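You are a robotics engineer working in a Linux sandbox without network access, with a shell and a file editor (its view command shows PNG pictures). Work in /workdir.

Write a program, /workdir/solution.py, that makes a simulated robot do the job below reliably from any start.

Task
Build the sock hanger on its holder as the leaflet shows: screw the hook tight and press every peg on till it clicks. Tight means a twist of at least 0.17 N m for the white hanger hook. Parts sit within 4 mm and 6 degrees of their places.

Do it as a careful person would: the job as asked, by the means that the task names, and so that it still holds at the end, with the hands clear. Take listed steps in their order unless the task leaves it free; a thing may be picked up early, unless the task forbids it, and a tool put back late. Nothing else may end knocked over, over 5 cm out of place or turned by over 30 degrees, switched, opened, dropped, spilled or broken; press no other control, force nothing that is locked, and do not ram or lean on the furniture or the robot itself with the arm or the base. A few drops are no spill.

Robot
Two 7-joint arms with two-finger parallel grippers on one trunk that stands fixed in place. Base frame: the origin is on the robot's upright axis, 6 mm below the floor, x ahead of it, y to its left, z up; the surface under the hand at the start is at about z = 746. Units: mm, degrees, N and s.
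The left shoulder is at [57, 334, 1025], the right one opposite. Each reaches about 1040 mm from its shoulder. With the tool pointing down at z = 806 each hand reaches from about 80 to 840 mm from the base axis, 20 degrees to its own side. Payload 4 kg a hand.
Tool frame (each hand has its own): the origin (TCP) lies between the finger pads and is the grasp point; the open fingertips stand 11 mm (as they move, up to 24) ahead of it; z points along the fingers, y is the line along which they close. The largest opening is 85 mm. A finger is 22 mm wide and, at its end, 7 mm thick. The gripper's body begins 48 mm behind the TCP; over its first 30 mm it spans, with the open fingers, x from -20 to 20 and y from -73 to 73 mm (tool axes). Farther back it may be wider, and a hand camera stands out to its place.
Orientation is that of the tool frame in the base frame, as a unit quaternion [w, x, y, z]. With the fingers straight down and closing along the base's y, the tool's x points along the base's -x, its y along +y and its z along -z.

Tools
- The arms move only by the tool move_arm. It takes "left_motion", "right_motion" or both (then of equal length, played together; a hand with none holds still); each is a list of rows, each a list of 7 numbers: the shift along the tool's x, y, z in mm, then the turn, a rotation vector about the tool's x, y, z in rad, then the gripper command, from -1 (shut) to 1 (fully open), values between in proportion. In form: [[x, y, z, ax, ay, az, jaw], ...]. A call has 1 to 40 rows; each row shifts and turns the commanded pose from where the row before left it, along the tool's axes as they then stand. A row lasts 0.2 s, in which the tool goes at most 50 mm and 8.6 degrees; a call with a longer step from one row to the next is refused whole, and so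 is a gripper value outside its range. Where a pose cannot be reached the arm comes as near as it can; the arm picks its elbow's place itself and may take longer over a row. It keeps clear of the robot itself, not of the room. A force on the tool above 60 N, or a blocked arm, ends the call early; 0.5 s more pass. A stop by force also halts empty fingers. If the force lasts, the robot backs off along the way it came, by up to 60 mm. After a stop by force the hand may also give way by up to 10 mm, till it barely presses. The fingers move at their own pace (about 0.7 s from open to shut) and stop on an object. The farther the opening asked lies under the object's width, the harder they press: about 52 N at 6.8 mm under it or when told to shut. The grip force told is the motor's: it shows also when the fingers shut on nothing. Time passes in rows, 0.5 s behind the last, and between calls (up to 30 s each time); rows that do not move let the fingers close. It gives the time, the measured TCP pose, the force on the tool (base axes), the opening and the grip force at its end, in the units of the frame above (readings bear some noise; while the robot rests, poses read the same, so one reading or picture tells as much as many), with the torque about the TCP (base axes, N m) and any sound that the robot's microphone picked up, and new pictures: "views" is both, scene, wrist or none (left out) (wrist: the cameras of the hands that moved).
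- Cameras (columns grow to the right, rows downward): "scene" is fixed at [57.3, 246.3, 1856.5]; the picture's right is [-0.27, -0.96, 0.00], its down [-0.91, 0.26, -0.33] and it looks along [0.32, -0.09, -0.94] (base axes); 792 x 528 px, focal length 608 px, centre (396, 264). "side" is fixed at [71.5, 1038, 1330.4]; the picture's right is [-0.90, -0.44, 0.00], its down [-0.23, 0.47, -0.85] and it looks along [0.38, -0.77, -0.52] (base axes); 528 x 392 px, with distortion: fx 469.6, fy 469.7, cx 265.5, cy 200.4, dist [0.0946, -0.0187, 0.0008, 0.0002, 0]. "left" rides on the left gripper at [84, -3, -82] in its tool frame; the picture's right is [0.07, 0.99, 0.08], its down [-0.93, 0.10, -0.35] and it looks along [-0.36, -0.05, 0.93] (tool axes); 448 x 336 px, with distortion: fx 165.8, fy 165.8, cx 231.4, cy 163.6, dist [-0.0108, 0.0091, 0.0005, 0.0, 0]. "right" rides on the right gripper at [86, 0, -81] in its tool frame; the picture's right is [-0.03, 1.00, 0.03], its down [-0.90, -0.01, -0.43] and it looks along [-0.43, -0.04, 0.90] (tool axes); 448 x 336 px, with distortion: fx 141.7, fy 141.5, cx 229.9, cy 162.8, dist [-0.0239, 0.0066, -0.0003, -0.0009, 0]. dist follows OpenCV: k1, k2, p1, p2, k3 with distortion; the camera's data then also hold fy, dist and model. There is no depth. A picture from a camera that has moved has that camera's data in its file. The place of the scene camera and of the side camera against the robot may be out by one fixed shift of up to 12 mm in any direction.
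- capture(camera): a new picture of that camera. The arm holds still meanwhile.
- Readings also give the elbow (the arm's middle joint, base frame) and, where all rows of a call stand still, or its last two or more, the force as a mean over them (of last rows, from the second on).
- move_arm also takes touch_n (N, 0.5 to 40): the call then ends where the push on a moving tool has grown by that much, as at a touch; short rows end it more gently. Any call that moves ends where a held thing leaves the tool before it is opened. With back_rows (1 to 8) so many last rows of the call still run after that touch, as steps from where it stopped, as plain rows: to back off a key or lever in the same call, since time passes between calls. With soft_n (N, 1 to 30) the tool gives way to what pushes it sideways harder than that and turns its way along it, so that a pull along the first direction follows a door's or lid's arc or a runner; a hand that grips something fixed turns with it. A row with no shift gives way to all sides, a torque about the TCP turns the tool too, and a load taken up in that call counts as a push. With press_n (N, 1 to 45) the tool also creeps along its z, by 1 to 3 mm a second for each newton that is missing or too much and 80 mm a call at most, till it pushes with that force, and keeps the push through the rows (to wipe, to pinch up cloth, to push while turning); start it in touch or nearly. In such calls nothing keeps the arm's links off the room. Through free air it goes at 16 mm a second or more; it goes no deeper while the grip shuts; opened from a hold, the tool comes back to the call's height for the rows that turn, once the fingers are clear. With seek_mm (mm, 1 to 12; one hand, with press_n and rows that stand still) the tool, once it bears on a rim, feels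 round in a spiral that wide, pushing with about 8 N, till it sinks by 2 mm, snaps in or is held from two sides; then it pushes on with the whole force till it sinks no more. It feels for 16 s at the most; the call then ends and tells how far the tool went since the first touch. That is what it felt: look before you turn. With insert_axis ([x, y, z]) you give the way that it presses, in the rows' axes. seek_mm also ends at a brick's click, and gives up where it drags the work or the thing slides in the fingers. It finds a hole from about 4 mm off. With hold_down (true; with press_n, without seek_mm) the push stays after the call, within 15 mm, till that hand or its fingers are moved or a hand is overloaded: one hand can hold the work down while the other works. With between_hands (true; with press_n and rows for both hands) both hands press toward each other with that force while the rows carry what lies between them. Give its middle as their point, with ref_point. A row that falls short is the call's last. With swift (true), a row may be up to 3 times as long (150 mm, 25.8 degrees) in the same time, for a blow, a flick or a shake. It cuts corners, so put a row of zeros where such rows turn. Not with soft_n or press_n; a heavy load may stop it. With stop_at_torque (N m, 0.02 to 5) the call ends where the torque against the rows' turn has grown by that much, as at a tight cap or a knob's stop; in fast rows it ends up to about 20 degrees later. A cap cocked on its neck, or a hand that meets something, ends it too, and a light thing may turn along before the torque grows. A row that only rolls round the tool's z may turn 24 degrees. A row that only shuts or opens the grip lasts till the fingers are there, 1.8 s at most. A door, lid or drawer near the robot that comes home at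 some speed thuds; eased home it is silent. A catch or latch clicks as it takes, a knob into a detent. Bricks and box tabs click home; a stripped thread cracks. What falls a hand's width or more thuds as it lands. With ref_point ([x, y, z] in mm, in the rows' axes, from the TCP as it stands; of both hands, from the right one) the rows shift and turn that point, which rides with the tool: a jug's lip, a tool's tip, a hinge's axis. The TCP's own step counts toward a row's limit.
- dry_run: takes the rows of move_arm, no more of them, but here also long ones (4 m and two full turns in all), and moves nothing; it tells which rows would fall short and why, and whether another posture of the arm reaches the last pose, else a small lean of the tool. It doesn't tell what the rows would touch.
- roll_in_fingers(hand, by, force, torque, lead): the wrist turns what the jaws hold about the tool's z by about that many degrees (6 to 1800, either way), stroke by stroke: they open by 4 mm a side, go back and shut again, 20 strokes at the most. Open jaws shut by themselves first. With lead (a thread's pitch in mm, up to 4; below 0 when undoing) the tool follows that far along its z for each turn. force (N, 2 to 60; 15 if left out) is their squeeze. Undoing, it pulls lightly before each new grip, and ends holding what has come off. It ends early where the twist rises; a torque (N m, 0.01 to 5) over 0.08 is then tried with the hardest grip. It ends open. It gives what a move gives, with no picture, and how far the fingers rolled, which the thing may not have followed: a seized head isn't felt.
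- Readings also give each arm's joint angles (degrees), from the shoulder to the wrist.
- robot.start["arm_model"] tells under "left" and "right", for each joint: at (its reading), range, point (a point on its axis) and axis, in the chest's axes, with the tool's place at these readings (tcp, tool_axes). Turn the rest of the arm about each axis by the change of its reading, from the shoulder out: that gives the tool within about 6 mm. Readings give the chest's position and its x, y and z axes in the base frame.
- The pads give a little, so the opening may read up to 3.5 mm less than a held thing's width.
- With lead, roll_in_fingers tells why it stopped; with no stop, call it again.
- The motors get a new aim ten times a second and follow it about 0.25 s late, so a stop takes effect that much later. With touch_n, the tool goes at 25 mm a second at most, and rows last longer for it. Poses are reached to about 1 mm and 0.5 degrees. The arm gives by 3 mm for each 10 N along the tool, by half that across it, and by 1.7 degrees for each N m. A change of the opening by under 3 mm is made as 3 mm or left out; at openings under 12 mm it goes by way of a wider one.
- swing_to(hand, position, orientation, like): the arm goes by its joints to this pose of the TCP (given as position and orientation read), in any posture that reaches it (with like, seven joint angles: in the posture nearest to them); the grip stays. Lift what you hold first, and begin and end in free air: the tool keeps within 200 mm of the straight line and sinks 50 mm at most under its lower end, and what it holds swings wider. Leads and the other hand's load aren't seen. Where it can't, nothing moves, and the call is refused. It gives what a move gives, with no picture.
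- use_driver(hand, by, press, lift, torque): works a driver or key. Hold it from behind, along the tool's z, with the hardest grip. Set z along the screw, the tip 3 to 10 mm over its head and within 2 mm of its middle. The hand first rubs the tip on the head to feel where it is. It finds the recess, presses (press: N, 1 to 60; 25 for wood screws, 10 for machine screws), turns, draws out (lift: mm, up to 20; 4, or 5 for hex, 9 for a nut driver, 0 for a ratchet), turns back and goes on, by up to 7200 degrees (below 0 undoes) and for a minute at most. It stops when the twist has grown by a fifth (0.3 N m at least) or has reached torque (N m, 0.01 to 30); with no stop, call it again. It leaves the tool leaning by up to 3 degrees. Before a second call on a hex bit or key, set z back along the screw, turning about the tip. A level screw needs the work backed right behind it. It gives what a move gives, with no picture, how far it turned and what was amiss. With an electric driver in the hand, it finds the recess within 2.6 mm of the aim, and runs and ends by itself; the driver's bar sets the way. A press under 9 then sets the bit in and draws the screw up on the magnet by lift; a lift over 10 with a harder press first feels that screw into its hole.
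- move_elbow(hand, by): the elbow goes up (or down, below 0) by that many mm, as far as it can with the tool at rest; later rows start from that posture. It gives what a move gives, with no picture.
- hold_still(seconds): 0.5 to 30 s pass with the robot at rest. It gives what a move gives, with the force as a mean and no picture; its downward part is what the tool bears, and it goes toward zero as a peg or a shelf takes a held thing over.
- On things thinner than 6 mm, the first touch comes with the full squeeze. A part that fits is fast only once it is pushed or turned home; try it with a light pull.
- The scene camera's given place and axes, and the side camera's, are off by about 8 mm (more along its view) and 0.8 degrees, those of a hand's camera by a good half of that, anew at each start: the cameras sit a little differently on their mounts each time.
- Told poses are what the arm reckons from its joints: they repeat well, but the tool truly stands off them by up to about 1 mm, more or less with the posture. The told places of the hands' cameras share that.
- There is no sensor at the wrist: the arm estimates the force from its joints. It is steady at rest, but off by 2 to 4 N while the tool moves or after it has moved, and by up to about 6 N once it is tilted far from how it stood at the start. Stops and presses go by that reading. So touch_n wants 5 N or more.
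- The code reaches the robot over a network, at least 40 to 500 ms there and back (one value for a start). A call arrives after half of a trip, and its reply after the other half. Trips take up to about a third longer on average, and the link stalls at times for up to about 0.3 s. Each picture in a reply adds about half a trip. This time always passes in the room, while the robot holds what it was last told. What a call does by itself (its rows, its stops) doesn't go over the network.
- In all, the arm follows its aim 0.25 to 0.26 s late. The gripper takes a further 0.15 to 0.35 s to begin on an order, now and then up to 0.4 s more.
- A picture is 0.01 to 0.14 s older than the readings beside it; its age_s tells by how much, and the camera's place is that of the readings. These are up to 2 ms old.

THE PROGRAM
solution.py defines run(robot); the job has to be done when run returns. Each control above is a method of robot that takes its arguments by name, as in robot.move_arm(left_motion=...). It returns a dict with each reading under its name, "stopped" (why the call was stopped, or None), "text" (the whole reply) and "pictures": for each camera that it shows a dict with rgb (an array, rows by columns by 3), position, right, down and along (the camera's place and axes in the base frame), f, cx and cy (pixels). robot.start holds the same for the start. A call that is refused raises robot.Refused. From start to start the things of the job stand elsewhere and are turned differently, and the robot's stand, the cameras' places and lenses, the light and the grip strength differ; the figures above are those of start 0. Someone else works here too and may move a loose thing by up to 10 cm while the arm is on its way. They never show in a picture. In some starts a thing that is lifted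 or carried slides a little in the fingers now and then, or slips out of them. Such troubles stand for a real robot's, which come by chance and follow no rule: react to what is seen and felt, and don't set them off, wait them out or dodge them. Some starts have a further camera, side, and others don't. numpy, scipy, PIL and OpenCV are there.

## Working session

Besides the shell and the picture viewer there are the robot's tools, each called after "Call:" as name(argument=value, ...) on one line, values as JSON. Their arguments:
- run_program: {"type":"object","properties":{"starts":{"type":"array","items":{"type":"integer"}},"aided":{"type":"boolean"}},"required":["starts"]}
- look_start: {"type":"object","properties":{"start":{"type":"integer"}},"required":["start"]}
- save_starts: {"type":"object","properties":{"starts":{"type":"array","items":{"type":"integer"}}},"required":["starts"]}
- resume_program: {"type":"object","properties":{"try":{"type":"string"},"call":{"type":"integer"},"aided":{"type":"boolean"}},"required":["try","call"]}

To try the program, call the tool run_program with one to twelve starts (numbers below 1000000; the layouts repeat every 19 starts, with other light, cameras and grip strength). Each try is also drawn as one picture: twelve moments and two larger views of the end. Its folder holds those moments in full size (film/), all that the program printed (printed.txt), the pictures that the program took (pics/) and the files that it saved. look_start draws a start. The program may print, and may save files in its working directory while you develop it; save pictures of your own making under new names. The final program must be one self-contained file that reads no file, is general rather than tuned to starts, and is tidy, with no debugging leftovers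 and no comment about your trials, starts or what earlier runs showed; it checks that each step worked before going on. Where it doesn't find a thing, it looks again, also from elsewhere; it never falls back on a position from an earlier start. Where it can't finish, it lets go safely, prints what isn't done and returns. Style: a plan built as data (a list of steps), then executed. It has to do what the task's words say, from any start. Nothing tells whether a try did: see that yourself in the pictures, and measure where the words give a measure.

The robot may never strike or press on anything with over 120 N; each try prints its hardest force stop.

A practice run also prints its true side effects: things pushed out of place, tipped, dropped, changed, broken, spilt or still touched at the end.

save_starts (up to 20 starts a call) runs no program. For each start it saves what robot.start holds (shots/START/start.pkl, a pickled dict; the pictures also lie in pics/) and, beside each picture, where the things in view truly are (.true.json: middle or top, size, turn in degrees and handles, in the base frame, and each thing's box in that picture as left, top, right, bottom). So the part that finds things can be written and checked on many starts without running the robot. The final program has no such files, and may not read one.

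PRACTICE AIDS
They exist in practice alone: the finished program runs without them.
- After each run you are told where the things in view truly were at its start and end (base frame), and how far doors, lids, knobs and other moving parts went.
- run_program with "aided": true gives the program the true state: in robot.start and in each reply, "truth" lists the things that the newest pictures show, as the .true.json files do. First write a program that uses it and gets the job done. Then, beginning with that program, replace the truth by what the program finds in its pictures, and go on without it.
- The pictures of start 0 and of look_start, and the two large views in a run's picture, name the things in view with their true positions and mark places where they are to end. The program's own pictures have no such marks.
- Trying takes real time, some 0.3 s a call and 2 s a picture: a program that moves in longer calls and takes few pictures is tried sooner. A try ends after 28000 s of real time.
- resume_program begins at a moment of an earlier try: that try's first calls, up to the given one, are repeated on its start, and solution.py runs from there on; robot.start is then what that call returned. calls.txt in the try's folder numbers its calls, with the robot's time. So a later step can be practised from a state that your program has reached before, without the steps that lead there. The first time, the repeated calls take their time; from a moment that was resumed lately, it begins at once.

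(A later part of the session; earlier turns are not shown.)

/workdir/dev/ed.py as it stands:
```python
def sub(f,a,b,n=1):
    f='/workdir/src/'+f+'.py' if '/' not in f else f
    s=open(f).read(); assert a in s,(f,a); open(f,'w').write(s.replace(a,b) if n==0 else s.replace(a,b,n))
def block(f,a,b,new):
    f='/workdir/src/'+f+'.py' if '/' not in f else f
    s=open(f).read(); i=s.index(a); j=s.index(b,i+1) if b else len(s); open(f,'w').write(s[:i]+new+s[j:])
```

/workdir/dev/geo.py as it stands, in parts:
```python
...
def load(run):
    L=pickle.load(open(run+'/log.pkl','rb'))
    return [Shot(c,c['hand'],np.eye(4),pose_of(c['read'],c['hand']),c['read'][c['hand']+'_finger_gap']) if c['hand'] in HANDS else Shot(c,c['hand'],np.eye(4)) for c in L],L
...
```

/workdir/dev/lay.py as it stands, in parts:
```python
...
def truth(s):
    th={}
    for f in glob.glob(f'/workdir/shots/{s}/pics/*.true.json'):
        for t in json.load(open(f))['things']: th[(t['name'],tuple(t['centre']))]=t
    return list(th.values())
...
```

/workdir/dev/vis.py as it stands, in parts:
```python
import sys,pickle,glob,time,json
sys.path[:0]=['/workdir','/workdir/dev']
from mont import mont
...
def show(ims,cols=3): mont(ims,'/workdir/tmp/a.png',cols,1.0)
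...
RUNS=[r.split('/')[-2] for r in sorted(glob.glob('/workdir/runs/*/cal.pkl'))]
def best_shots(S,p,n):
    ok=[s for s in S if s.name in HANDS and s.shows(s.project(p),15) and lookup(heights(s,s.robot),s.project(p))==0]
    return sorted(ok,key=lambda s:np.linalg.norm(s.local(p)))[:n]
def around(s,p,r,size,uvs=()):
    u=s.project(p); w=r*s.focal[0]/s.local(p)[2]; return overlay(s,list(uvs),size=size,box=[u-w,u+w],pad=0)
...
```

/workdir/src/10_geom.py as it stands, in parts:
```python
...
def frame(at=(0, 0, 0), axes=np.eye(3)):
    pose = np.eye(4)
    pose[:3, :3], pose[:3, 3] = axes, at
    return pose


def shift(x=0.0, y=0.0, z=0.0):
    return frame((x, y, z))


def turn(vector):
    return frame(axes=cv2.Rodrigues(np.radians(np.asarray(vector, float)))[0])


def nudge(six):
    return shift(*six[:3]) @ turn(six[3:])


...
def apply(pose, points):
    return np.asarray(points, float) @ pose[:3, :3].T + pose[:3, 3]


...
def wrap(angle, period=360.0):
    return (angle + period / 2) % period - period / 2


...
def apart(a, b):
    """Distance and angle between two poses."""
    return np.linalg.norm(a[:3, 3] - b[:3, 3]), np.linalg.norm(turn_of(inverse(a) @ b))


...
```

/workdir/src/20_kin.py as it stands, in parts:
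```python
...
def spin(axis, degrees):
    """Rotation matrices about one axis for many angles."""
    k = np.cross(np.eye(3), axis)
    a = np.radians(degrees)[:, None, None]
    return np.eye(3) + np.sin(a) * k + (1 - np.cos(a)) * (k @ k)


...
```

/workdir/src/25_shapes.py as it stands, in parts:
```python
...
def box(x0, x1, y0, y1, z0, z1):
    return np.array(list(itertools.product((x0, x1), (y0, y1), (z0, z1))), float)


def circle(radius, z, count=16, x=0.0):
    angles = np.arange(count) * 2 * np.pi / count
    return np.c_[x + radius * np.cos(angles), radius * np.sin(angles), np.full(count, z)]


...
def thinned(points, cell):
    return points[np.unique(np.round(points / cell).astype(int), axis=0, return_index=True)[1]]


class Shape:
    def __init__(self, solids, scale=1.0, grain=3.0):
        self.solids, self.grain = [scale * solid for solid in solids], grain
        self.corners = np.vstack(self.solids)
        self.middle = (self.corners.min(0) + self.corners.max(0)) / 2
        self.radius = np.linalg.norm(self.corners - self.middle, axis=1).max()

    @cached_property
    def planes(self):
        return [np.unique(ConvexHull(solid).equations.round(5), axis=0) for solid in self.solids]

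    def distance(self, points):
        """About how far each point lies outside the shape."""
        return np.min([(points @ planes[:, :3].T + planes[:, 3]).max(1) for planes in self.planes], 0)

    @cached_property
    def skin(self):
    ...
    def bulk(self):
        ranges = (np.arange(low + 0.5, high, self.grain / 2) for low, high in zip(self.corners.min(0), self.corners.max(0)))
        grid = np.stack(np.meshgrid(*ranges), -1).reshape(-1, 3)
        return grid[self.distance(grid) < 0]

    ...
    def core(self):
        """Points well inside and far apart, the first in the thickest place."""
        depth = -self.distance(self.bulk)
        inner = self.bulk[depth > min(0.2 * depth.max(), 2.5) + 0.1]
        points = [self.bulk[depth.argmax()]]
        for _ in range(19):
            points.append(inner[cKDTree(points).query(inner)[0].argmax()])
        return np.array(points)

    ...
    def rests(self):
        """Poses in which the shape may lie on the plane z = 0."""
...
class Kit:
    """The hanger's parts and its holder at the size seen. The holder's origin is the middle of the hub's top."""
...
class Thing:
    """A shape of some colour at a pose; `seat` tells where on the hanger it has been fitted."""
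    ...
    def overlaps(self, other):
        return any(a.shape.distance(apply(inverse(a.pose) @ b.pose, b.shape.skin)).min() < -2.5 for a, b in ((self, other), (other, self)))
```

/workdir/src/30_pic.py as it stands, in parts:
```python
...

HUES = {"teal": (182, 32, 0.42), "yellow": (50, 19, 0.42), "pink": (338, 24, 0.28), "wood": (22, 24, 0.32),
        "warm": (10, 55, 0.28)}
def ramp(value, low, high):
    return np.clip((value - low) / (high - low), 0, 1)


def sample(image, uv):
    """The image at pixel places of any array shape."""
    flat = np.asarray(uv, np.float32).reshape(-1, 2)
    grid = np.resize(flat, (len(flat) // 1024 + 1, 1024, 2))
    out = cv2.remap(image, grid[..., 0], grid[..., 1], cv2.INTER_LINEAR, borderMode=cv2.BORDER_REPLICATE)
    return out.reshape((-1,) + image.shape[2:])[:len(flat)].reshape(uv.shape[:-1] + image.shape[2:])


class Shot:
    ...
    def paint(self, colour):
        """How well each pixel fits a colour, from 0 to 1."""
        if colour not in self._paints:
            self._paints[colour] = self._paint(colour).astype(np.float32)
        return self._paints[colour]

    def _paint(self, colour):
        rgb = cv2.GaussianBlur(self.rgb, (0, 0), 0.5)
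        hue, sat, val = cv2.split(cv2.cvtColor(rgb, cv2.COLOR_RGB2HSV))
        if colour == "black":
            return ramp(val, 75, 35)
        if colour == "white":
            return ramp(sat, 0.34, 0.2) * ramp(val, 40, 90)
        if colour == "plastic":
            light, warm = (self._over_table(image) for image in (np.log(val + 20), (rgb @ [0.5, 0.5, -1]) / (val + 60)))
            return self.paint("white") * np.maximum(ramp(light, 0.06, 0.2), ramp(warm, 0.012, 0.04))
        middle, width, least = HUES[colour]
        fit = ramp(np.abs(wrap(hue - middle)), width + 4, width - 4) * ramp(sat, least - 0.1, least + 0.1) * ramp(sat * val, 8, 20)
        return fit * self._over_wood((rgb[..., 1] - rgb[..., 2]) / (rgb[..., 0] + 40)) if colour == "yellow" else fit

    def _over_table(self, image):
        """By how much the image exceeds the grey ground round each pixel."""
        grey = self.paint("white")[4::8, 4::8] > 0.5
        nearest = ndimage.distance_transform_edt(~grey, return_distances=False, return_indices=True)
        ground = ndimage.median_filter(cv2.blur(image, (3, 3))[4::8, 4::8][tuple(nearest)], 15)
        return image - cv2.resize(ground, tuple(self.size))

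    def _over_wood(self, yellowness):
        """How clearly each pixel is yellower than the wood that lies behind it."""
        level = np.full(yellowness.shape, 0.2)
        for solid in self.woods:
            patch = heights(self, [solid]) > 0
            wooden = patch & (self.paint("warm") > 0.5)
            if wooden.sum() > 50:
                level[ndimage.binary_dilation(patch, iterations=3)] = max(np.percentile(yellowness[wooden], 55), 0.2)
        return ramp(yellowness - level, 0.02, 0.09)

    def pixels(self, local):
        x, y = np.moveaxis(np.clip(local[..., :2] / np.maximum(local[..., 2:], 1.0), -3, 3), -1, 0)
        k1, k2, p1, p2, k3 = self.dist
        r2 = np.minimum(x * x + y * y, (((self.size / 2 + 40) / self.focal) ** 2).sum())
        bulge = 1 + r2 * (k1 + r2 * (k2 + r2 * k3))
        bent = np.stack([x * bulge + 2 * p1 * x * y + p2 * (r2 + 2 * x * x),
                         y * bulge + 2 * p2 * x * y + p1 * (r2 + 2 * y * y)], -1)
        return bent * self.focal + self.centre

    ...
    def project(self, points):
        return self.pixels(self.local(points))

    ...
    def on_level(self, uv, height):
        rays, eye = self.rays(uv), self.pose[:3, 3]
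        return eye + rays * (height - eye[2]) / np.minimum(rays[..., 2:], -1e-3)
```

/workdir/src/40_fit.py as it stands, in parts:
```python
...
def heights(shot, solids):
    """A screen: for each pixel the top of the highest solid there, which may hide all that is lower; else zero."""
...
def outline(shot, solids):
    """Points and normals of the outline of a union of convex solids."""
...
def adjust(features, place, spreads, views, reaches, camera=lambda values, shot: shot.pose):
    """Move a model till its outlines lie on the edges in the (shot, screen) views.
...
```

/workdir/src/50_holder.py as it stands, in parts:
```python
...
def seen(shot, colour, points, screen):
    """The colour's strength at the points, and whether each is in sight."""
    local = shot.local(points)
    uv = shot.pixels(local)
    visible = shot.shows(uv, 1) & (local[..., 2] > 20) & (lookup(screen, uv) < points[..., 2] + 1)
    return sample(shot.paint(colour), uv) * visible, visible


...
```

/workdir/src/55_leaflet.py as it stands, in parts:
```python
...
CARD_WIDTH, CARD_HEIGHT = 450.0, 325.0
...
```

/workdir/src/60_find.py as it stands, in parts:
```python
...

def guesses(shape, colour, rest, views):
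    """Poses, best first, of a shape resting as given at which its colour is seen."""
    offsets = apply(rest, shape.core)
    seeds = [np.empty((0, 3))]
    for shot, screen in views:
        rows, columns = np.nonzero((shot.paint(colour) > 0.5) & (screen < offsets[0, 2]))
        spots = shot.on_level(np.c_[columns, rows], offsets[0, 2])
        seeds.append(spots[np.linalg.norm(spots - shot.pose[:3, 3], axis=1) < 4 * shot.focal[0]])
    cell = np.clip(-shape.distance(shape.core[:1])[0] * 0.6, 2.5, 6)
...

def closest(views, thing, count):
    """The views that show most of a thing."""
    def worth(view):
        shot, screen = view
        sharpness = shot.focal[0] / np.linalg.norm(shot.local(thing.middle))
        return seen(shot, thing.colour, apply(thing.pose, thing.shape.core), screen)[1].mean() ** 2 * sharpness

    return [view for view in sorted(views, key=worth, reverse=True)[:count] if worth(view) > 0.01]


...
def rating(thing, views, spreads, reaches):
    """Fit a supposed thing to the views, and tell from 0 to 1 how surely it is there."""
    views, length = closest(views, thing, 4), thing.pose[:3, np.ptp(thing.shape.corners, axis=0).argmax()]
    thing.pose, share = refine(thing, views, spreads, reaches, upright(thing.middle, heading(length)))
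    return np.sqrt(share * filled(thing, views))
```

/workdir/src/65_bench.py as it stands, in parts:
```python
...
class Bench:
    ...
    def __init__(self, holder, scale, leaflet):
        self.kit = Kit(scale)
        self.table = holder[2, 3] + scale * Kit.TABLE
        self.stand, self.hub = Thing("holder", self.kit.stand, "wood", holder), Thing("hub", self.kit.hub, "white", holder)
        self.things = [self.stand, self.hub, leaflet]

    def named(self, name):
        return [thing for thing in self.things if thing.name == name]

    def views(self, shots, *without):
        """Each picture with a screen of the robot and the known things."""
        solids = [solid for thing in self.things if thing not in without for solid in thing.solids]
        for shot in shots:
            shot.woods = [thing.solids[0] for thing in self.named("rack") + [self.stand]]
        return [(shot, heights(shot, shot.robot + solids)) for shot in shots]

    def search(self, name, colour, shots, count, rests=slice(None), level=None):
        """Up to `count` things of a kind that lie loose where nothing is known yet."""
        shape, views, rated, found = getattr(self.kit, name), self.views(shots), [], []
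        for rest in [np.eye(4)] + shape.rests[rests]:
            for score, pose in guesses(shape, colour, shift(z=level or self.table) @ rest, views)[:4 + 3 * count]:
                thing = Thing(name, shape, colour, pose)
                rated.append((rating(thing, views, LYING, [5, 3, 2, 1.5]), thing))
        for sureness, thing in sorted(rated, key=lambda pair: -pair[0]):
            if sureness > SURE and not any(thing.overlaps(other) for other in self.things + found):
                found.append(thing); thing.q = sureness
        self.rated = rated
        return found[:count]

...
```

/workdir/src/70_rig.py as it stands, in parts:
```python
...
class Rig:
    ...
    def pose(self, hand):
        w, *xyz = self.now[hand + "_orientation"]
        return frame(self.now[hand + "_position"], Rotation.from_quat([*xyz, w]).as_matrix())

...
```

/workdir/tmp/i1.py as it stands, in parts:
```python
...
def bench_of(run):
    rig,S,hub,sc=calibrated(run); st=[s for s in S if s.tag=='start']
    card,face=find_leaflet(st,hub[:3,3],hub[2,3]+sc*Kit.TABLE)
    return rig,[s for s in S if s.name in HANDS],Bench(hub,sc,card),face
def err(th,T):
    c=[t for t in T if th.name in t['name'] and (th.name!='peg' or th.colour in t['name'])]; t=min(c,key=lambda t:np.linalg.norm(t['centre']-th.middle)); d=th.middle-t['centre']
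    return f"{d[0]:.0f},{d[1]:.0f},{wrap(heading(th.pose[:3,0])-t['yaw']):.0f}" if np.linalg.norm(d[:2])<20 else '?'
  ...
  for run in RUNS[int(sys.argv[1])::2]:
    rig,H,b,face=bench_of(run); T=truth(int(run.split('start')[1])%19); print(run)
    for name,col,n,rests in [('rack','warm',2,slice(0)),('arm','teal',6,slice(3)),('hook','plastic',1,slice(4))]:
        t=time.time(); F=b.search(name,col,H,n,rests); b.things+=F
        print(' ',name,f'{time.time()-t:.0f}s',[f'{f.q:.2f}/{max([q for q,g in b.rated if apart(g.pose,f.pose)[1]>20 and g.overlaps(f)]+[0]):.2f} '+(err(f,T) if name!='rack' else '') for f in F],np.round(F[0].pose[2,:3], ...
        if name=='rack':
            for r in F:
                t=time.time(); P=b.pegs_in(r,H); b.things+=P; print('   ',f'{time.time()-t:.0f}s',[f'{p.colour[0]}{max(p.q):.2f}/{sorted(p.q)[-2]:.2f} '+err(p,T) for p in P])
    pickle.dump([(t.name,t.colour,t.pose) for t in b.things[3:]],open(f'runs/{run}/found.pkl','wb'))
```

View /workdir/tmp/a.png

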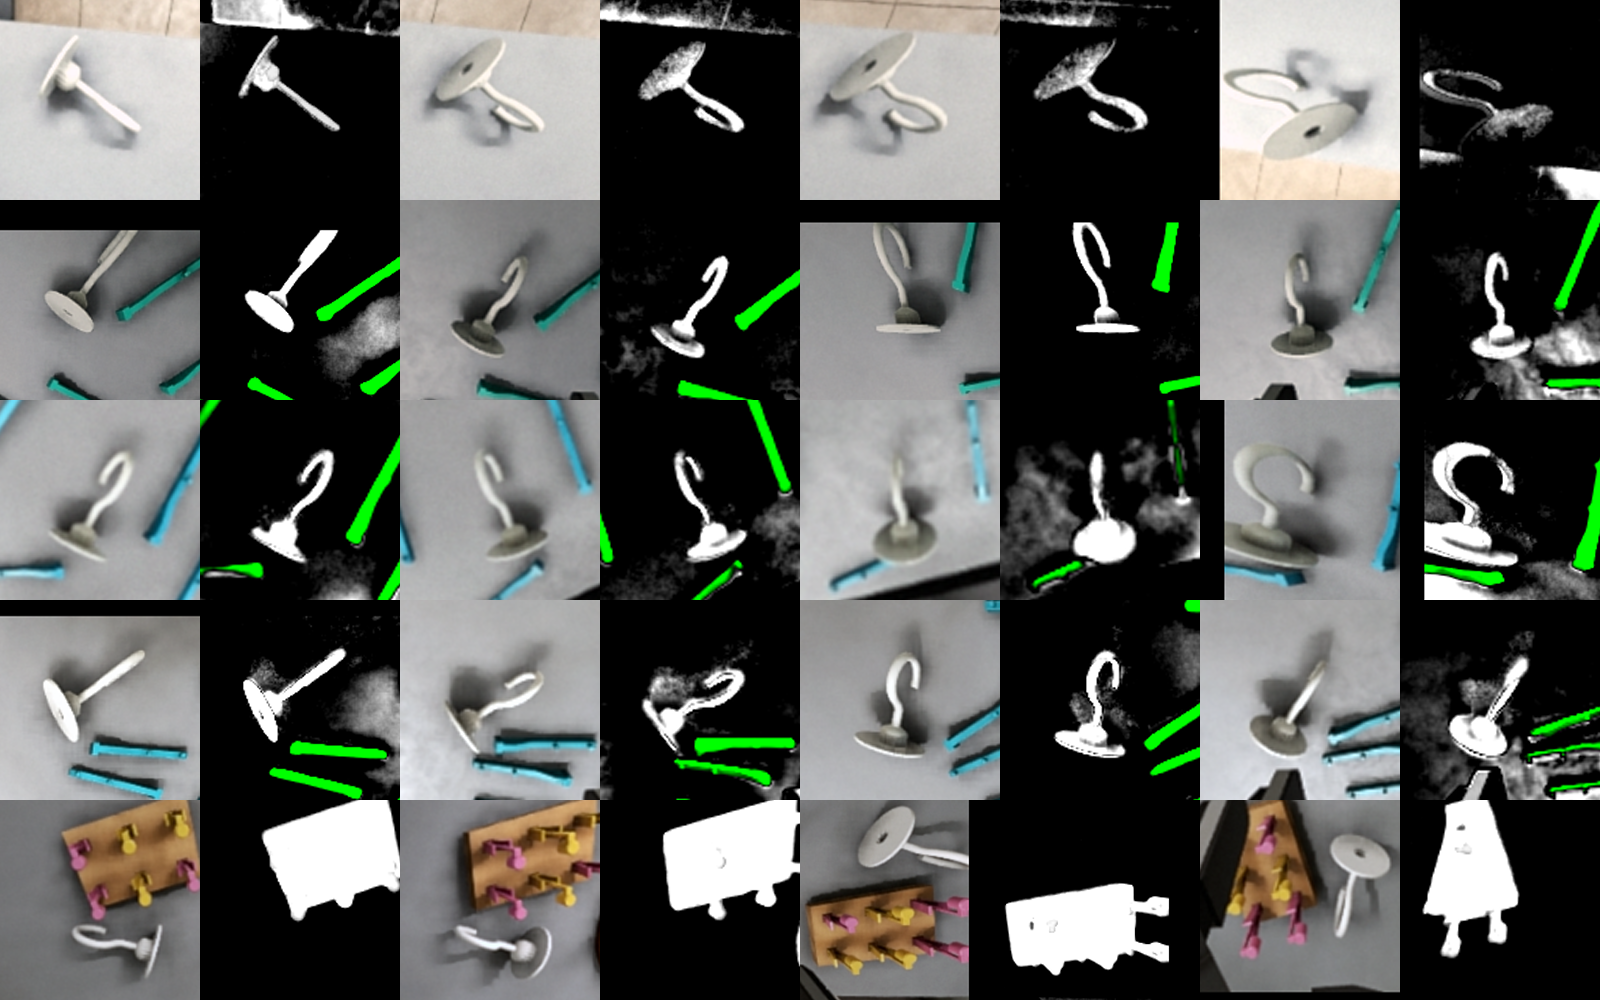

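```bash
cd /workdir && python - <<'E'
import sys; sys.path.insert(0,'/workdir/dev')
from ed import *
block('60_find','def guesses','def closest','''def strength_at(colour, points, views):
    """The colour's mean strength at each point over the views that show it; a half where none does."""
    strength, count = np.sum([seen(shot, colour, points, screen) for shot, screen in views], 0)
    return (strength + 0.1) / (count + 0.2)


def seeds_of(colour, level, cell, views, area):
    """Places on a level, within an area, at which the views agree on the colour."""
    seeds = []
    for shot, screen in views:
        rows, columns = np.nonzero((shot.paint(colour) > 0.5) & (screen < level))
        spots = shot.on_level(np.c_[columns, rows], level)
        near = np.linalg.norm(spots - shot.pose[:3, 3], axis=1) < 4 * shot.focal[0]
        seeds.append(spots[near & ((spots[:, :2] > area[0]) & (spots[:, :2] < area[1])).all(1)])
    seeds = thinned(np.vstack(seeds), cell)
    return seeds[strength_at(colour, seeds, views) > 0.5] if len(seeds) else seeds


def guesses(shape, colour, rest, views, area):
    """Poses, best first, of a shape resting as given at which its colour is seen within it and not round it."""
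    core, skin = apply(rest, shape.core), apply(rest, shape.skin)
    halo = (skin[:, None] + circle(7, 0, 8)).reshape(-1, 3)
    halo = scattered(halo[cKDTree(skin[:, :2]).query(halo[:, :2])[0] > 6], len(core))
    seeds = seeds_of(colour, core[0, 2], np.clip(-0.6 * shape.distance(shape.core[:1])[0], 2.5, 5), views, area)
    turns = spin(Z, np.arange(0, 360, 4))
    seed, way = (index.ravel() for index in np.indices((len(seeds), len(turns))))
    faults = np.zeros(len(seed))
    for number, (inner, outer) in enumerate(zip(core[1:] - core[0], halo - core[0])):
        if not len(seed):
            return
        within, beside = (strength_at(colour, seeds[seed] + (turns @ offset)[way], views) for offset in (inner, outer))
        faults += 1 - within + 0.7 * beside
        keep = np.argsort(faults)[:min((faults < 1.3 + 0.62 * number).sum(), 40000 // (number + 1))]
        seed, way, faults = seed[keep], way[keep], faults[keep]
    middles = seeds[seed] + (turns @ (apply(rest, shape.middle) - core[0]))[way]
    while len(seed):
        yield frame(seeds[seed[0]], turns[way[0]]) @ shift(*-core[0]) @ rest
        keep = (np.linalg.norm(middles - middles[0], axis=1) > 0.4 * shape.radius) | (np.abs(wrap(4 * (way - way[0]))) > 40)
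        seed, way, middles = seed[keep], way[keep], middles[keep]


''')
sub('25_shapes','class Shape:','''def scattered(points, count):
    """Some of the points that lie far apart, beginning with the first."""
    chosen = [points[0]]
    while len(chosen) < count:
        chosen.append(points[cKDTree(chosen).query(points)[0].argmax()])
    return np.array(chosen)


class Shape:''')
block('25_shapes','        inner = self.bulk[depth >','    @cached_property\n    def rests','''        return scattered(np.vstack([self.bulk[depth.argmax()], self.bulk[depth > min(0.2 * depth.max(), 2.5) + 0.1]]), 20)

''')
sub('25_shapes','b.shape.skin)).min() < -2.5 for a, b in ((self, other), (other, self)))','b.shape.core)).min() < 0 for a, b in ((self, other), (other, self)))')
sub('30_pic','"teal": (182, 32, 0.42)','"teal": (182, 32, 0.32)'); sub('30_pic','ramp(warm, 0.012, 0.04)','ramp(warm, 0.01, 0.03)')
sub('65_bench','for score, pose in guesses(shape, colour, shift(z=level or self.table) @ rest, views)[:4 + 3 * count]:','for pose in itertools.islice(guesses(shape, colour, shift(z=level or self.table) @ rest, views, self.area), 6 * count):')
sub('65_bench','        self.things = [self.stand','        self.area = holder[:2, 3] + [[-320, -620], [400, 620]]\n        self.things = [self.stand')
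sub('/workdir/tmp/i1.py',"print('   ',f'{time.time()-t:.0f}s',[f'{p.colour[0]}{max(p.q):.2f}/{sorted(p.q)[-2]:.2f} '+err(p,T) for p in P])","print('   ',''.join(p.colour[0] for p in P),round(min(max(p.q) for p in P),2),end='')")
E
export OMP_NUM_THREADS=1 OPENBLAS_NUM_THREADS=1; (python tmp/i1.py 0 > tmp/o0 2>&1 & python tmp/i1.py 1 > tmp/o1 2>&1; wait); cat tmp/o0 tmp/o1 | tr -d "'"
```

```text
012_start0
  rack 4s [0.86/0.85 , 0.86/0.85 ] 
    ppypyp 0.82    yppyyy 0.82  arm 9s [0.96/0.77 0,-0,-0, 0.94/0.76 0,0,-0, 0.91/0.71 1,-1,-0, 0.91/0.76 1,-0,-0, 0.89/0.82 1,-1,-0, 0.81/0.70 1,-1,-0] 
  hook 10s [0.82/0.00 0,-0,176] [-1.    0.01 -0.08]
013_start1
  rack 5s [0.85/0.85 , 0.78/0.75 ] 
    ppypyp 0.79    ypyyyp 0.71  arm 8s [0.98/0.83 1,-1,-0, 0.97/0.78 0,-1,-1, 0.97/0.79 1,-0,0, 0.90/0.80 1,0,-0, 0.90/0.69 1,-0,-0, 0.89/0.70 1,-0,-1] 
  hook 9s [0.98/0.93 0,-1,171] [-1.    0.01 -0.07]
014_start12
  rack 4s [0.88/0.88 , 0.79/0.79 ] 
    ypyppy 0.57    yyppyp 0.52  arm 8s [0.93/0.78 0,-1,0, 0.91/0.77 0,-1,0, 0.88/0.81 0,-0,0, 0.87/0.80 0,0,-0, 0.86/0.83 1,0,0, 0.85/0.76 1,-0,1] 
  hook 10s [0.96/0.92 0,-1,174] [-1.    0.01 -0.08]
014_start2
  rack 4s [0.87/0.82 , 0.79/0.79 ] 
    yyppyp 0.78    ypyypp 0.65  arm 8s [0.97/0.77 0,0,-0, 0.92/0.80 0,0,0, 0.88/0.79 -1,-0,1, 0.85/0.72 -0,0,-0, 0.84/0.80 -1,0,0, 0.84/0.70 -1,0,0] 
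  hook 9s [0.85/0.00 -0,1,-173] [-1.   -0.01 -0.08]
014_start9
  rack 4s [0.88/0.88 , 0.85/0.84 ] 
    yyyyyp 0.82    pppppy 0.7  arm 8s [0.94/0.76 -2,0,-0, 0.90/0.78 -1,-0,1, 0.90/0.75 -2,2,1, 0.89/0.78 1,-0,0, 0.82/0.74 -0,2,0, 0.70/0.59 -1,-1,-1] 
  hook 13s [] 
012_start13
  rack 5s [0.86/0.86 , 0.78/0.77 ] 
    yypppy 0.6    ppyypy 0.8  arm 8s [0.94/0.75 0,-1,0, 0.93/0.80 -1,-1,0, 0.93/0.78 -0,0,-0, 0.86/0.78 -2,0,-0, 0.85/0.78 0,-1,0, 0.83/0.81 0,-0,-0] 
  hook 9s [0.94/0.89 -2,1,171] [-1.    0.01 -0.08]
014_start11
  rack 4s [0.80/0.80 , 0.80/0.79 ] 
    pppyyy 0.77    ppyyyp 0.67  arm 10s [0.94/0.79 -1,0,-0, 0.92/0.79 -0,-1,0, 0.92/0.84 -1,0,0, 0.92/0.82 -1,0,0, 0.91/0.77 -1,-0,-0, 0.85/0.74 -1,-1,-0] 
  hook 10s [0.96/0.90 -1,-0,178] [-0. -0.  1.]
014_start15
  rack 4s [0.87/0.87 , 0.81/0.81 ] 
    yppppy 0.69    yppyyy 0.8  arm 8s [0.98/0.78 1,0,-0, 0.93/0.82 0,0,-0, 0.91/0.75 1,-0,-0, 0.88/0.73 0,-0,0, 0.81/0.62 0,1,0, 0.81/0.59 0,0,0] 
  hook 13s [0.98/0.91 0,1,-178] [-1.   -0.   -0.08]
014_start5
  rack 4s [0.80/0.80 , 0.79/0.79 ] 
    ypypyp 0.59    pypyyp 0.63  arm 8s [0.89/0.79 -1,1,0, 0.87/0.84 -1,1,1, 0.87/0.81 -1,1,-0, 0.85/0.78 -1,1,-0, 0.82/0.71 -0,0,0, 0.81/0.78 -0,0,0] 
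  hook 11s [0.93/0.87 -1,1,-177] [-1.   -0.   -0.08]
```

```bash
cd /workdir && cat > tmp/i2.py <<'E'
__name__='x'; exec(open('tmp/i1.py').read())
ims=[]
run='014_start9'
rig,H,b,face=bench_of(run); T=truth(9); h=[t for t in T if 'hook' in t['name']][0]; print(h,b.area)
b.things+=[Thing(n,getattr(b.kit,n),c,p) for n,c,p in pickle.load(open(f'runs/{run}/found.pkl','rb'))]
F=b.search('hook','plastic',H,1); print([(round(q,2),np.round(t.middle).tolist(),np.round(t.pose[2,:3],1).tolist()) for q,t in sorted(b.rated,key=lambda x:-x[0])[:6]])
p=np.array(h['centre'])
for s in best_shots(H,p,8):
    ims.append(around(s,p,110,200)); pa=s.paint('plastic'); te=b.views([s])[0][1]>0; s.rgb=np.dstack([pa,np.maximum(pa,te*.4),pa])*255; ims.append(around(s,p,110,200))
for run in ['014_start12','014_start5','014_start2']:
    rig,H,b,face=bench_of(run); b.things+=[Thing(n,getattr(b.kit,n),c,p) for n,c,p in pickle.load(open(f'runs/{run}/found.pkl','rb'))]
    p=b.named('rack')[0].middle+30*Z; b.views(H)
    for s in best_shots(H,p,4):
        ims.append(around(s,p,100,200)); pa=s.paint('pink'); te=s.paint('yellow'); s.rgb=np.dstack([pa,te,pa*0])*255; ims.append(around(s,p,100,200))
show(ims,8)
E
python tmp/i2.py
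```

```text
{'name': 'white hanger hook', 'centre': [362.0, 270.0, 768.0], 'size': [74.0, 74.0, 112.0], 'yaw': -14.0, 'tilt': 94, 'foot_top_z': [727.0, 809.0], 'box': [284, 66, 319, 113]} [[  86.13 -669.  ]
 [ 806.13  571.  ]]
[(np.float64(0.53), [781.0, -155.0, 792.0], [-0.0, 0.1, 1.0]), (np.float64(0.53), [781.0, -155.0, 792.0], [-0.0, 0.1, 1.0]), (np.float64(0.51), [726.0, -145.0, 769.0], [-1.0, 0.1, -0.1]), (np.float64(0.5), [719.0, -140.0, 769.0], [-1.0, 0.1, -0.1]), (np.float64(0.5), [814.0, -157.0, 769.0], [-1.0, 0.1, -0.1]), (np.float64(0.49), [718.0, 232.0, 758.0], [-0.3, -0.9, -0.3])]
```

View /workdir/tmp/a.png

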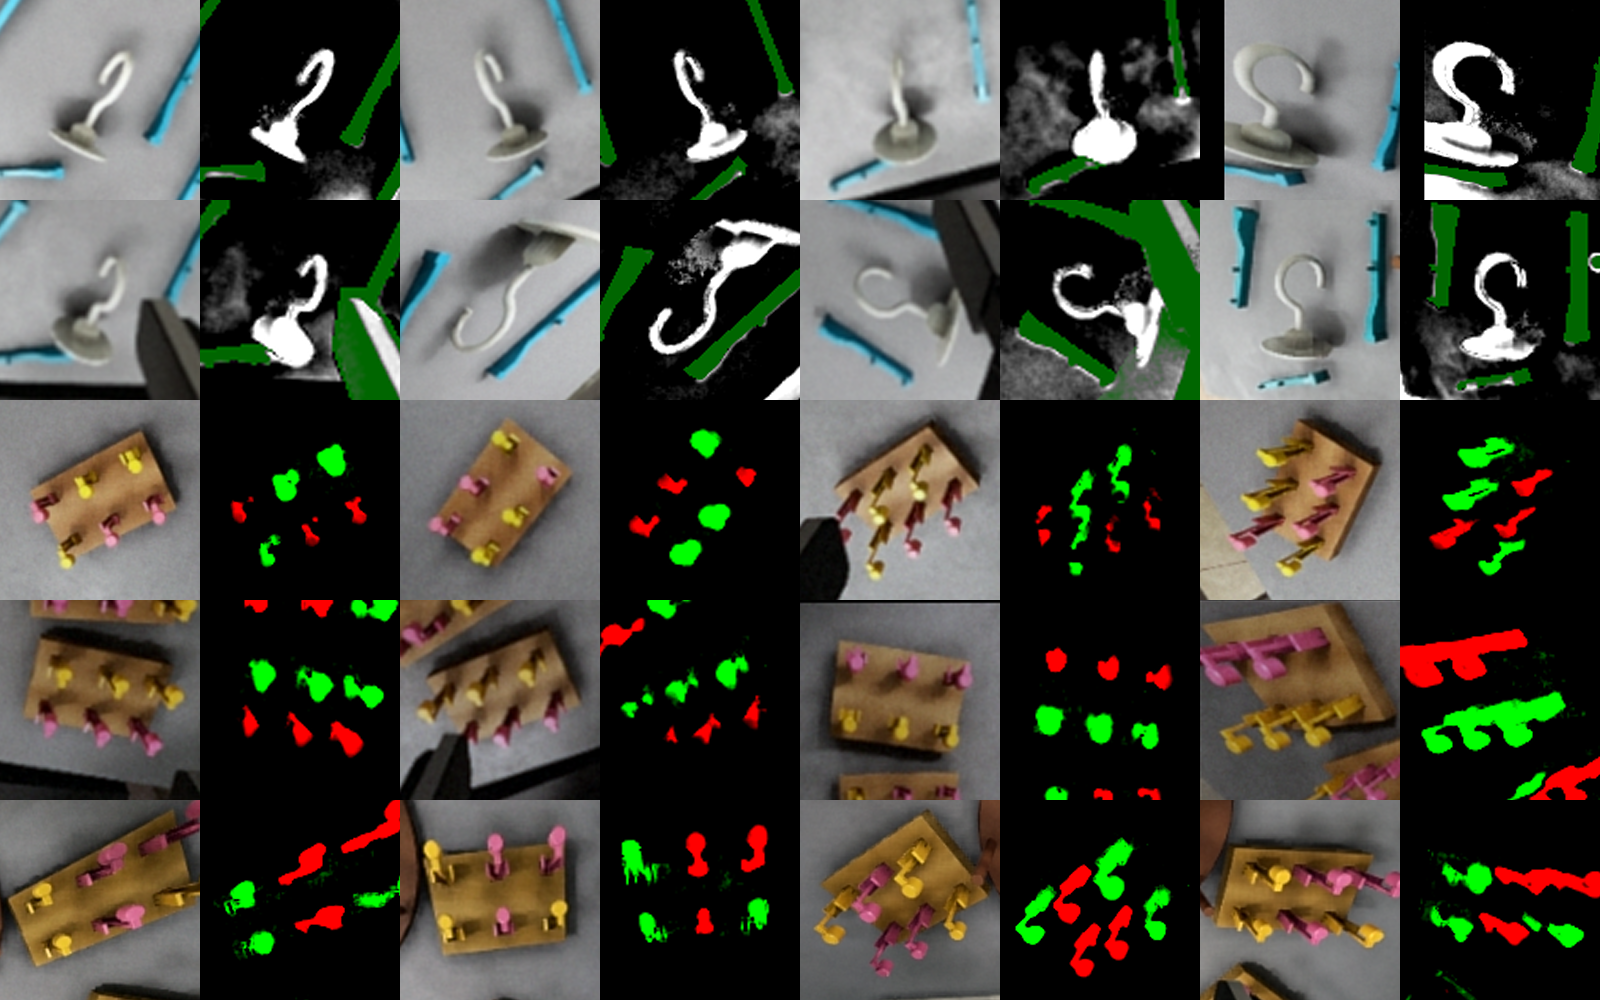

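```bash
cd /workdir && python - <<'E'
import sys; sys.path.insert(0,'/workdir/dev')
from ed import *
sub('30_pic','"pink": (338, 24, 0.28)','"pink": (343, 31, 0.26)')
block('30_pic','        return fit * self._over_wood(','    def _over_table','''        if colour in ("yellow", "pink"):
            fit *= self._over_wood((rgb[..., 1] - rgb[..., 2]) / (rgb[..., 0] + 40) - 0.2, 1 if colour == "yellow" else -1)
        return fit

''')
block('30_pic','    def _over_wood','    def pixels','''    def _over_wood(self, yellowness, way):
        """How clearly each pixel is more yellow (way 1) or less (way -1) than the wood that lies behind it."""
        level = np.zeros(yellowness.shape)
        for solid in self.woods:
            patch = heights(self, [solid]) > 0
            wooden = patch & (self.paint("warm") > 0.5)
            if wooden.sum() > 50:
                level[ndimage.binary_dilation(patch, iterations=3)] = max(np.percentile(way * yellowness[wooden], 55), 0)
        return ramp(way * yellowness - level, 0.02, 0.09)

''')
block('60_find','def seeds_of','def guesses','''def seeds_of(colour, level, cell, views, vacant):
    """Vacant places on a level at which the views agree on the colour."""
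    seeds = []
    for shot, screen in views:
        rows, columns = np.nonzero((shot.paint(colour) > 0.5) & (screen < level))
        spots = shot.on_level(np.c_[columns, rows], level)
        seeds.append(spots[np.linalg.norm(spots - shot.pose[:3, 3], axis=1) < 4 * shot.focal[0]])
    seeds = vacant(thinned(np.vstack(seeds), cell))
    return seeds[strength_at(colour, seeds, views) > 0.5] if len(seeds) else seeds


''')
sub('60_find','views, area)','views, vacant)',0)
sub('60_find','; a half where none does."""','."""'); sub('60_find','(strength + 0.1) / (count + 0.2)','(strength + 0.2) / (count + 0.5)')
sub('65_bench','        self.area = holder[:2, 3] + [[-320, -620], [400, 620]]\n','')
sub('65_bench','self.area','self.vacant')
sub('65_bench','    def search(','''    def vacant(self, places):
        """Those places that lie in the work area and off the leaflet."""
        inside = (np.abs(places[:, :2] - self.hub.pose[:2, 3] - [40, 0]) < [360, 620]).all(1)
        footprint = cKDTree(apply(self.leaflet.pose, self.leaflet.shape.skin)[:, :2])
        return places[inside & (footprint.query(places[:, :2])[0] > 20)]

    def search(''')
sub('65_bench','        self.kit = Kit(scale)','        self.kit, self.leaflet = Kit(scale), leaflet')
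sub('/workdir/tmp/i1.py',"print(' ',name,f'{time.time()-t:.0f}s',[f'{f.q:.2f}/{max([q for q,g in b.rated if apart(g.pose,f.pose)[1]>20 and g.overlaps(f)]+[0]):.2f} '+(err(f,T) if name!='rack' else '') for f in F],np.round(F[0].pose[2,:3],2) if name=='hook' and F else '')","print(' ',name,len(F),round(min([f.q for f in F]+[1]),2),'false',round(max([q for q,g in b.rated if not any(g.overlaps(f) for f in F)]+[0]),2),[err(f,T) for f in F] if name!='rack' else '',end='')")
sub('/workdir/tmp/i1.py',"print(run)","print('\\n',run,end='')")
E
export OMP_NUM_THREADS=1 OPENBLAS_NUM_THREADS=1; (python tmp/i1.py 0 > tmp/o0 2>&1 & python tmp/i1.py 1 > tmp/o1 2>&1; wait); cat tmp/o0 tmp/o1 | tr -d "'"
cat > tmp/i2.py <<'E'
__name__='x'; exec(open('tmp/i1.py').read())
ims=[]
for run in RUNS:
    rig,H,b,face=bench_of(run)
    for s in [s for s in H if s.tag=='leaf'][:2 if len(ims)<6 else 1]:
        sheet=box(-CARD_WIDTH / 2, CARD_WIDTH / 2, 0, CARD_HEIGHT, -1, 0)
        v,q=adjust(lambda shot,pose:[(*outline(shot,[apply(pose,sheet)]),'white')],lambda v:face@nudge(v),[10,10,10,2,2,2],[(s,heights(s,s.robot))],[10,7,5,3])
        u,w=np.meshgrid(np.arange(-225,225),np.arange(325,0,-1))
        im=sample(s.rgb,s.project(apply(face@nudge(v),np.dstack([u,w,0*u]))))
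        m=np.clip(im,0,255).astype(np.uint8)[...,::-1].copy(); cv2.putText(m,run[9:],(3,14),0,0.6,(0,0,255),2); ims.append(m)
show(ims,4)
E
python tmp/i2.py
```

```text
 012_start0  rack 2 0.86 false 0     ppypyp 0.84    yppyyy 0.82  arm 6 0.81 false 0 [0,-0,-0, 0,0,-0, 1,-1,-0, 1,-0,-0, 1,-1,-0, 1,-1,-0]  hook 1 0.82 false 0.43 [0,-0,176]
 013_start1  rack 2 0.78 false 0     ppypyp 0.79    ypyyyp 0.72  arm 6 0.89 false 0 [1,-1,-0, 0,-1,-1, 1,-0,0, 1,0,-0, 1,-0,-0, 1,-0,-1]  hook 1 0.98 false 0.4 [0,-1,171]
 014_start12  rack 2 0.79 false 0     ypyppy 0.8    yyppyp 0.78  arm 6 0.85 false 0 [0,-1,0, 0,-1,0, 0,-0,0, 0,0,-0, 1,0,0, 1,-0,1]  hook 1 0.96 false 0.5 [0,-1,174]
 014_start2  rack 2 0.79 false 0     yyppyp 0.78    ypyypp 0.65  arm 6 0.84 false 0 [0,0,-0, 0,0,0, -1,-0,1, -0,0,-0, -1,0,0, -1,0,0]  hook 1 0.85 false 0.6 [-0,1,-173]
 014_start9  rack 2 0.85 false 0     yyyyyp 0.82    pppppy 0.78  arm 6 0.7 false 0 [-2,0,-0, -1,-0,1, -2,2,1, 1,-0,0, -0,2,0, -1,-1,-1]  hook 0 1 false 0.49 []
 012_start13  rack 2 0.78 false 0     yypppy 0.6    ppyypy 0.81  arm 6 0.83 false 0 [0,-1,0, -1,-1,0, -0,0,-0, -2,0,-0, 0,-1,0, 0,-0,-0]  hook 1 0.94 false 0.44 [-2,1,171]
 014_start11  rack 2 0.8 false 0     pppyyy 0.77    ppyyyp 0.7  arm 6 0.85 false 0 [-1,0,-0, -0,-1,0, -1,0,0, -1,0,0, -1,-0,-0, -1,-1,-0]  hook 1 0.96 false 0.44 [-1,-0,178]
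 014_start15  rack 2 0.81 false 0     yppppy 0.69    yppyyy 0.8  arm 6 0.81 false 0 [1,0,-0, 0,0,-0, 1,-0,-0, 0,-0,0, 0,1,0, 0,0,0]  hook 1 0.98 false 0.52 [0,1,-178]
 014_start5  rack 2 0.79 false 0     ypypyp 0.59    pypyyp 0.63  arm 6 0.81 false 0 [-1,1,0, -1,1,1, -1,1,-0, -1,1,-0, -0,0,0, -0,0,0]  hook 1 0.93 false 0.52 [-1,1,-177]
```

View /workdir/tmp/a.png

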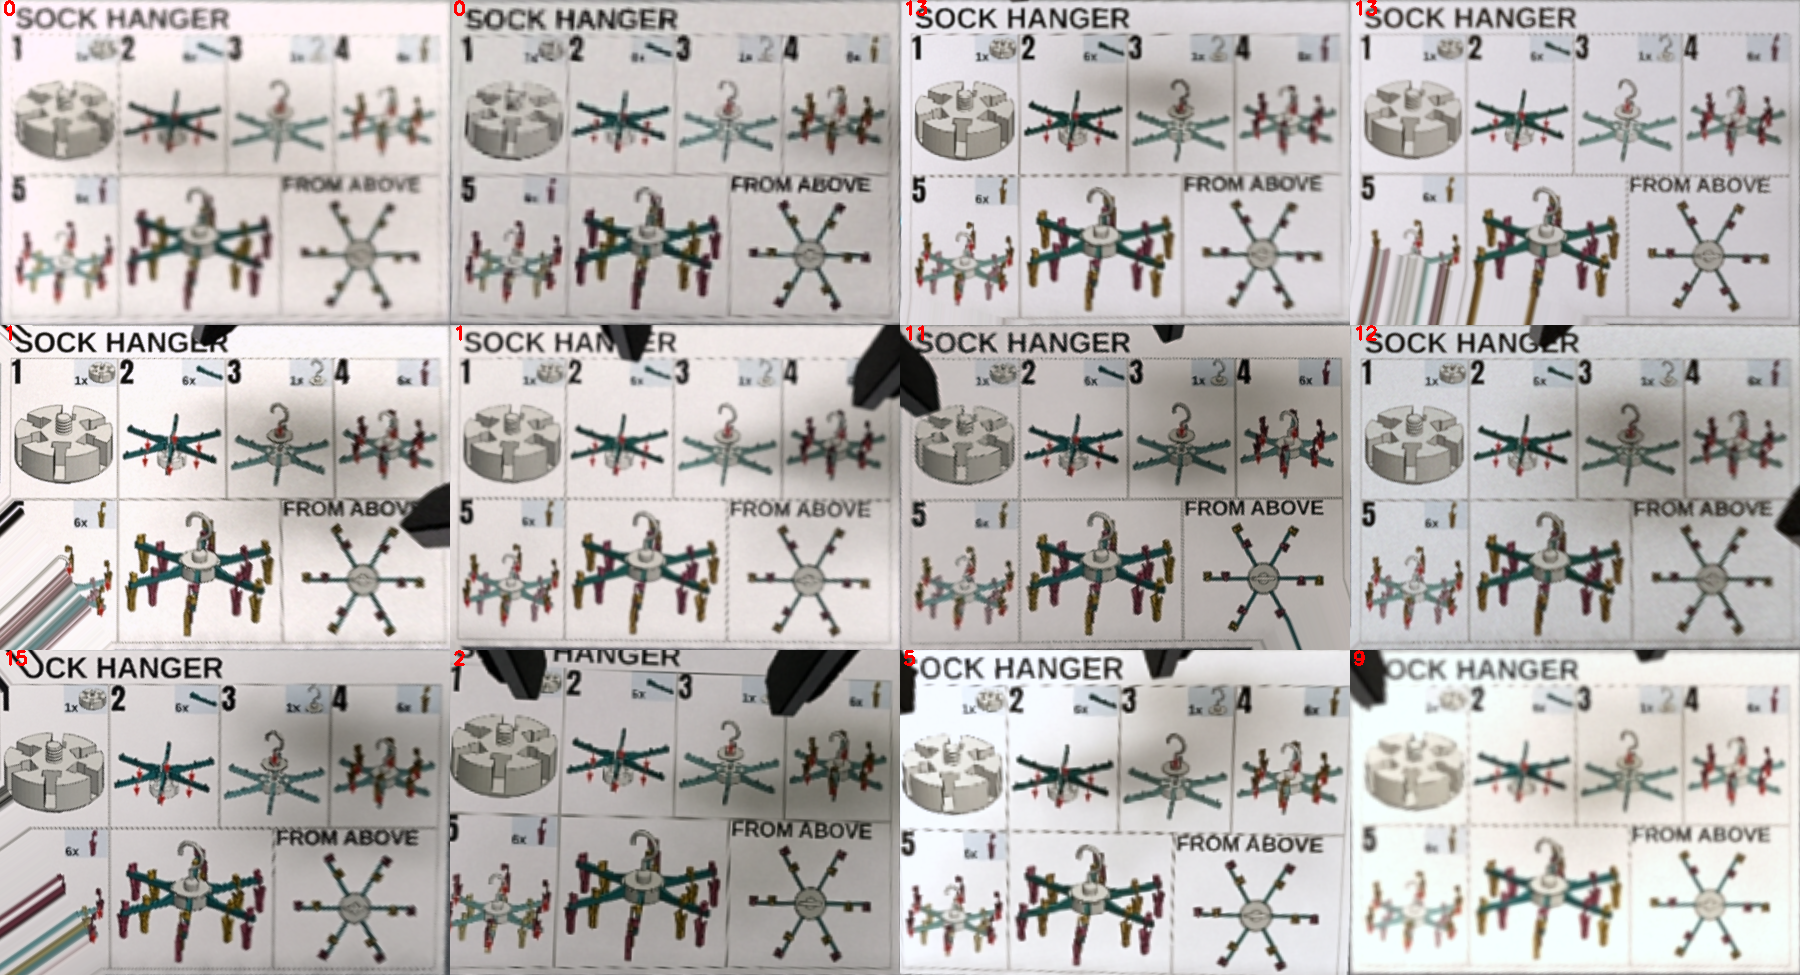

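```bash
cd /workdir && cat >> src/55_leaflet.py <<'E'


def peg_colours(shots, face):
    """The inner and the outer pegs' colour in the leaflet's drawing of the finished hanger, or None if unclear."""
    across, up = np.meshgrid(np.arange(-108.0, 58), np.arange(20.0, 130))
    panel, votes = apply(face, np.dstack([across, up, 0 * up])), []
    for shot in shots:
        if seen(shot, "white", panel, heights(shot, shot.robot))[1].mean() < 0.98:
            continue
        rgb = sample(shot.rgb, shot.project(panel))
        red, green, blue = np.moveaxis(rgb / np.median(rgb, (0, 1)), 2, 0)
        teal = ramp(green - red, 0.04, 0.12)
        out = np.abs(across - (teal * across).sum() / (teal.sum() + 1))
        pegs = (red - np.minimum(green, blue) > 0.08) & (red > green) & (out > 28) & (out < 76)
        if min(teal.sum(), pegs.sum()) > 250:
            votes.append(np.corrcoef(out[pegs], (green - blue)[pegs])[0, 1])
    print(np.round(votes,2))
    if abs(sum(votes)) < 0.3 * (len(votes) + 1):
        return None
    return ("pink", "yellow") if sum(votes) > 0 else ("yellow", "pink")
E
cat > tmp/i2.py <<'E'
__name__='x'; exec(open('tmp/i1.py').read())
for run in RUNS:
    rig,H,b,face=bench_of(run); print(run,peg_colours(H,face))
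T=truth(9); p=np.array([t for t in T if 'hook' in t['name']][0]['centre'])
b.things+=[Thing(n,getattr(b.kit,n),c,p) for n,c,p in pickle.load(open(f'runs/{run}/found.pkl','rb'))]
V=b.views(H); sh=b.kit.hook; rest=shift(z=b.table)@sh.rests[0]
print([np.round(apply(g,sh.middle)[:2]).tolist() for g in itertools.islice(guesses(sh,'plastic',rest,V,b.vacant),12)])
pose=turn(-14*Z)@rest; pose[:2,3]+=(p-apply(pose,sh.middle))[:2]
th=Thing('hook',sh,'plastic',pose); print(rating(th,V,LYING,[5,3,2,1.5]),th.middle,strength_at('plastic',apply(th.pose,sh.core),V))
print([np.round([x[0] for x in seen(s,'plastic',apply(th.pose,sh.core[:1]),sc)],1).tolist() for s,sc in V])
sd=seeds_of('plastic',apply(th.pose,sh.core)[0,2],5,V,b.vacant); print(len(sd),np.linalg.norm(sd-apply(th.pose,sh.core)[0],axis=1).min())
E
python tmp/i2.py
```

```text
[-0.76 -0.65 -0.69 -0.79 -0.74 -0.67 -0.81 -0.67 -0.82 -0.68 -0.82]
012_start0 ('yellow', 'pink')
[0.72 0.77 0.73 0.77 0.66 0.71 0.71 0.75]
012_start13 ('pink', 'yellow')
[0.67 0.71 0.73 0.75 0.71 0.81 0.75]
013_start1 ('pink', 'yellow')
[0.7  0.76 0.76 0.78 0.8  0.72]
014_start11 ('pink', 'yellow')
[0.65 0.65 0.73 0.72 0.53 0.62 0.7  0.77 0.76 0.73 0.39]
014_start12 ('pink', 'yellow')
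[-0.76 -0.79 -0.76 -0.78 -0.78 -0.76 -0.77 -0.76 -0.72 -0.76]
014_start15 ('yellow', 'pink')
[-0.39 -0.75 -0.77 -0.77 -0.66 -0.52 -0.74]
014_start2 ('yellow', 'pink')
[-0.79 -0.77 -0.79 -0.79 -0.78 -0.73 -0.79 -0.7 ]
014_start5 ('yellow', 'pink')
[0.74 0.73 0.71 0.79 0.76]
014_start9 ('pink', 'yellow')
[[823.0, -159.0], [755.0, -152.0], [792.0, -156.0], [723.0, -148.0], [127.0, 462.0], [146.0, 471.0], [178.0, 497.0], [681.0, -134.0], [135.0, 489.0], [167.0, 492.0], [167.0, -507.0], [154.0, -483.0]]
0.8981329562145485 [360.6  270.22 768.87] [0.97 0.76 0.87 0.79 0.95 0.79 0.69 0.94 0.89 0.76 0.72 0.87 0.82 0.85 0.94 0.88 0.6  0.74 0.91 0.98]
[[0.0, 0.0], [1.0, 1.0], [0.0, 0.0], [1.0, 1.0], [1.0, 1.0], [0.0, 0.0], [0.0, 0.0], [1.0, 1.0], [1.0, 1.0], [1.0, 1.0], [1.0, 1.0], [1.0, 1.0], [0.0, 0.0], [1.0, 1.0], [1.0, 1.0], [0.0, 0.0], [0.0, 0.0], [0.0, 0.0], [0.0, 0.0], [0.0, 0.0], [1.0, 1.0], [1.0, 1.0]]
2926 2.5903730048609406
```

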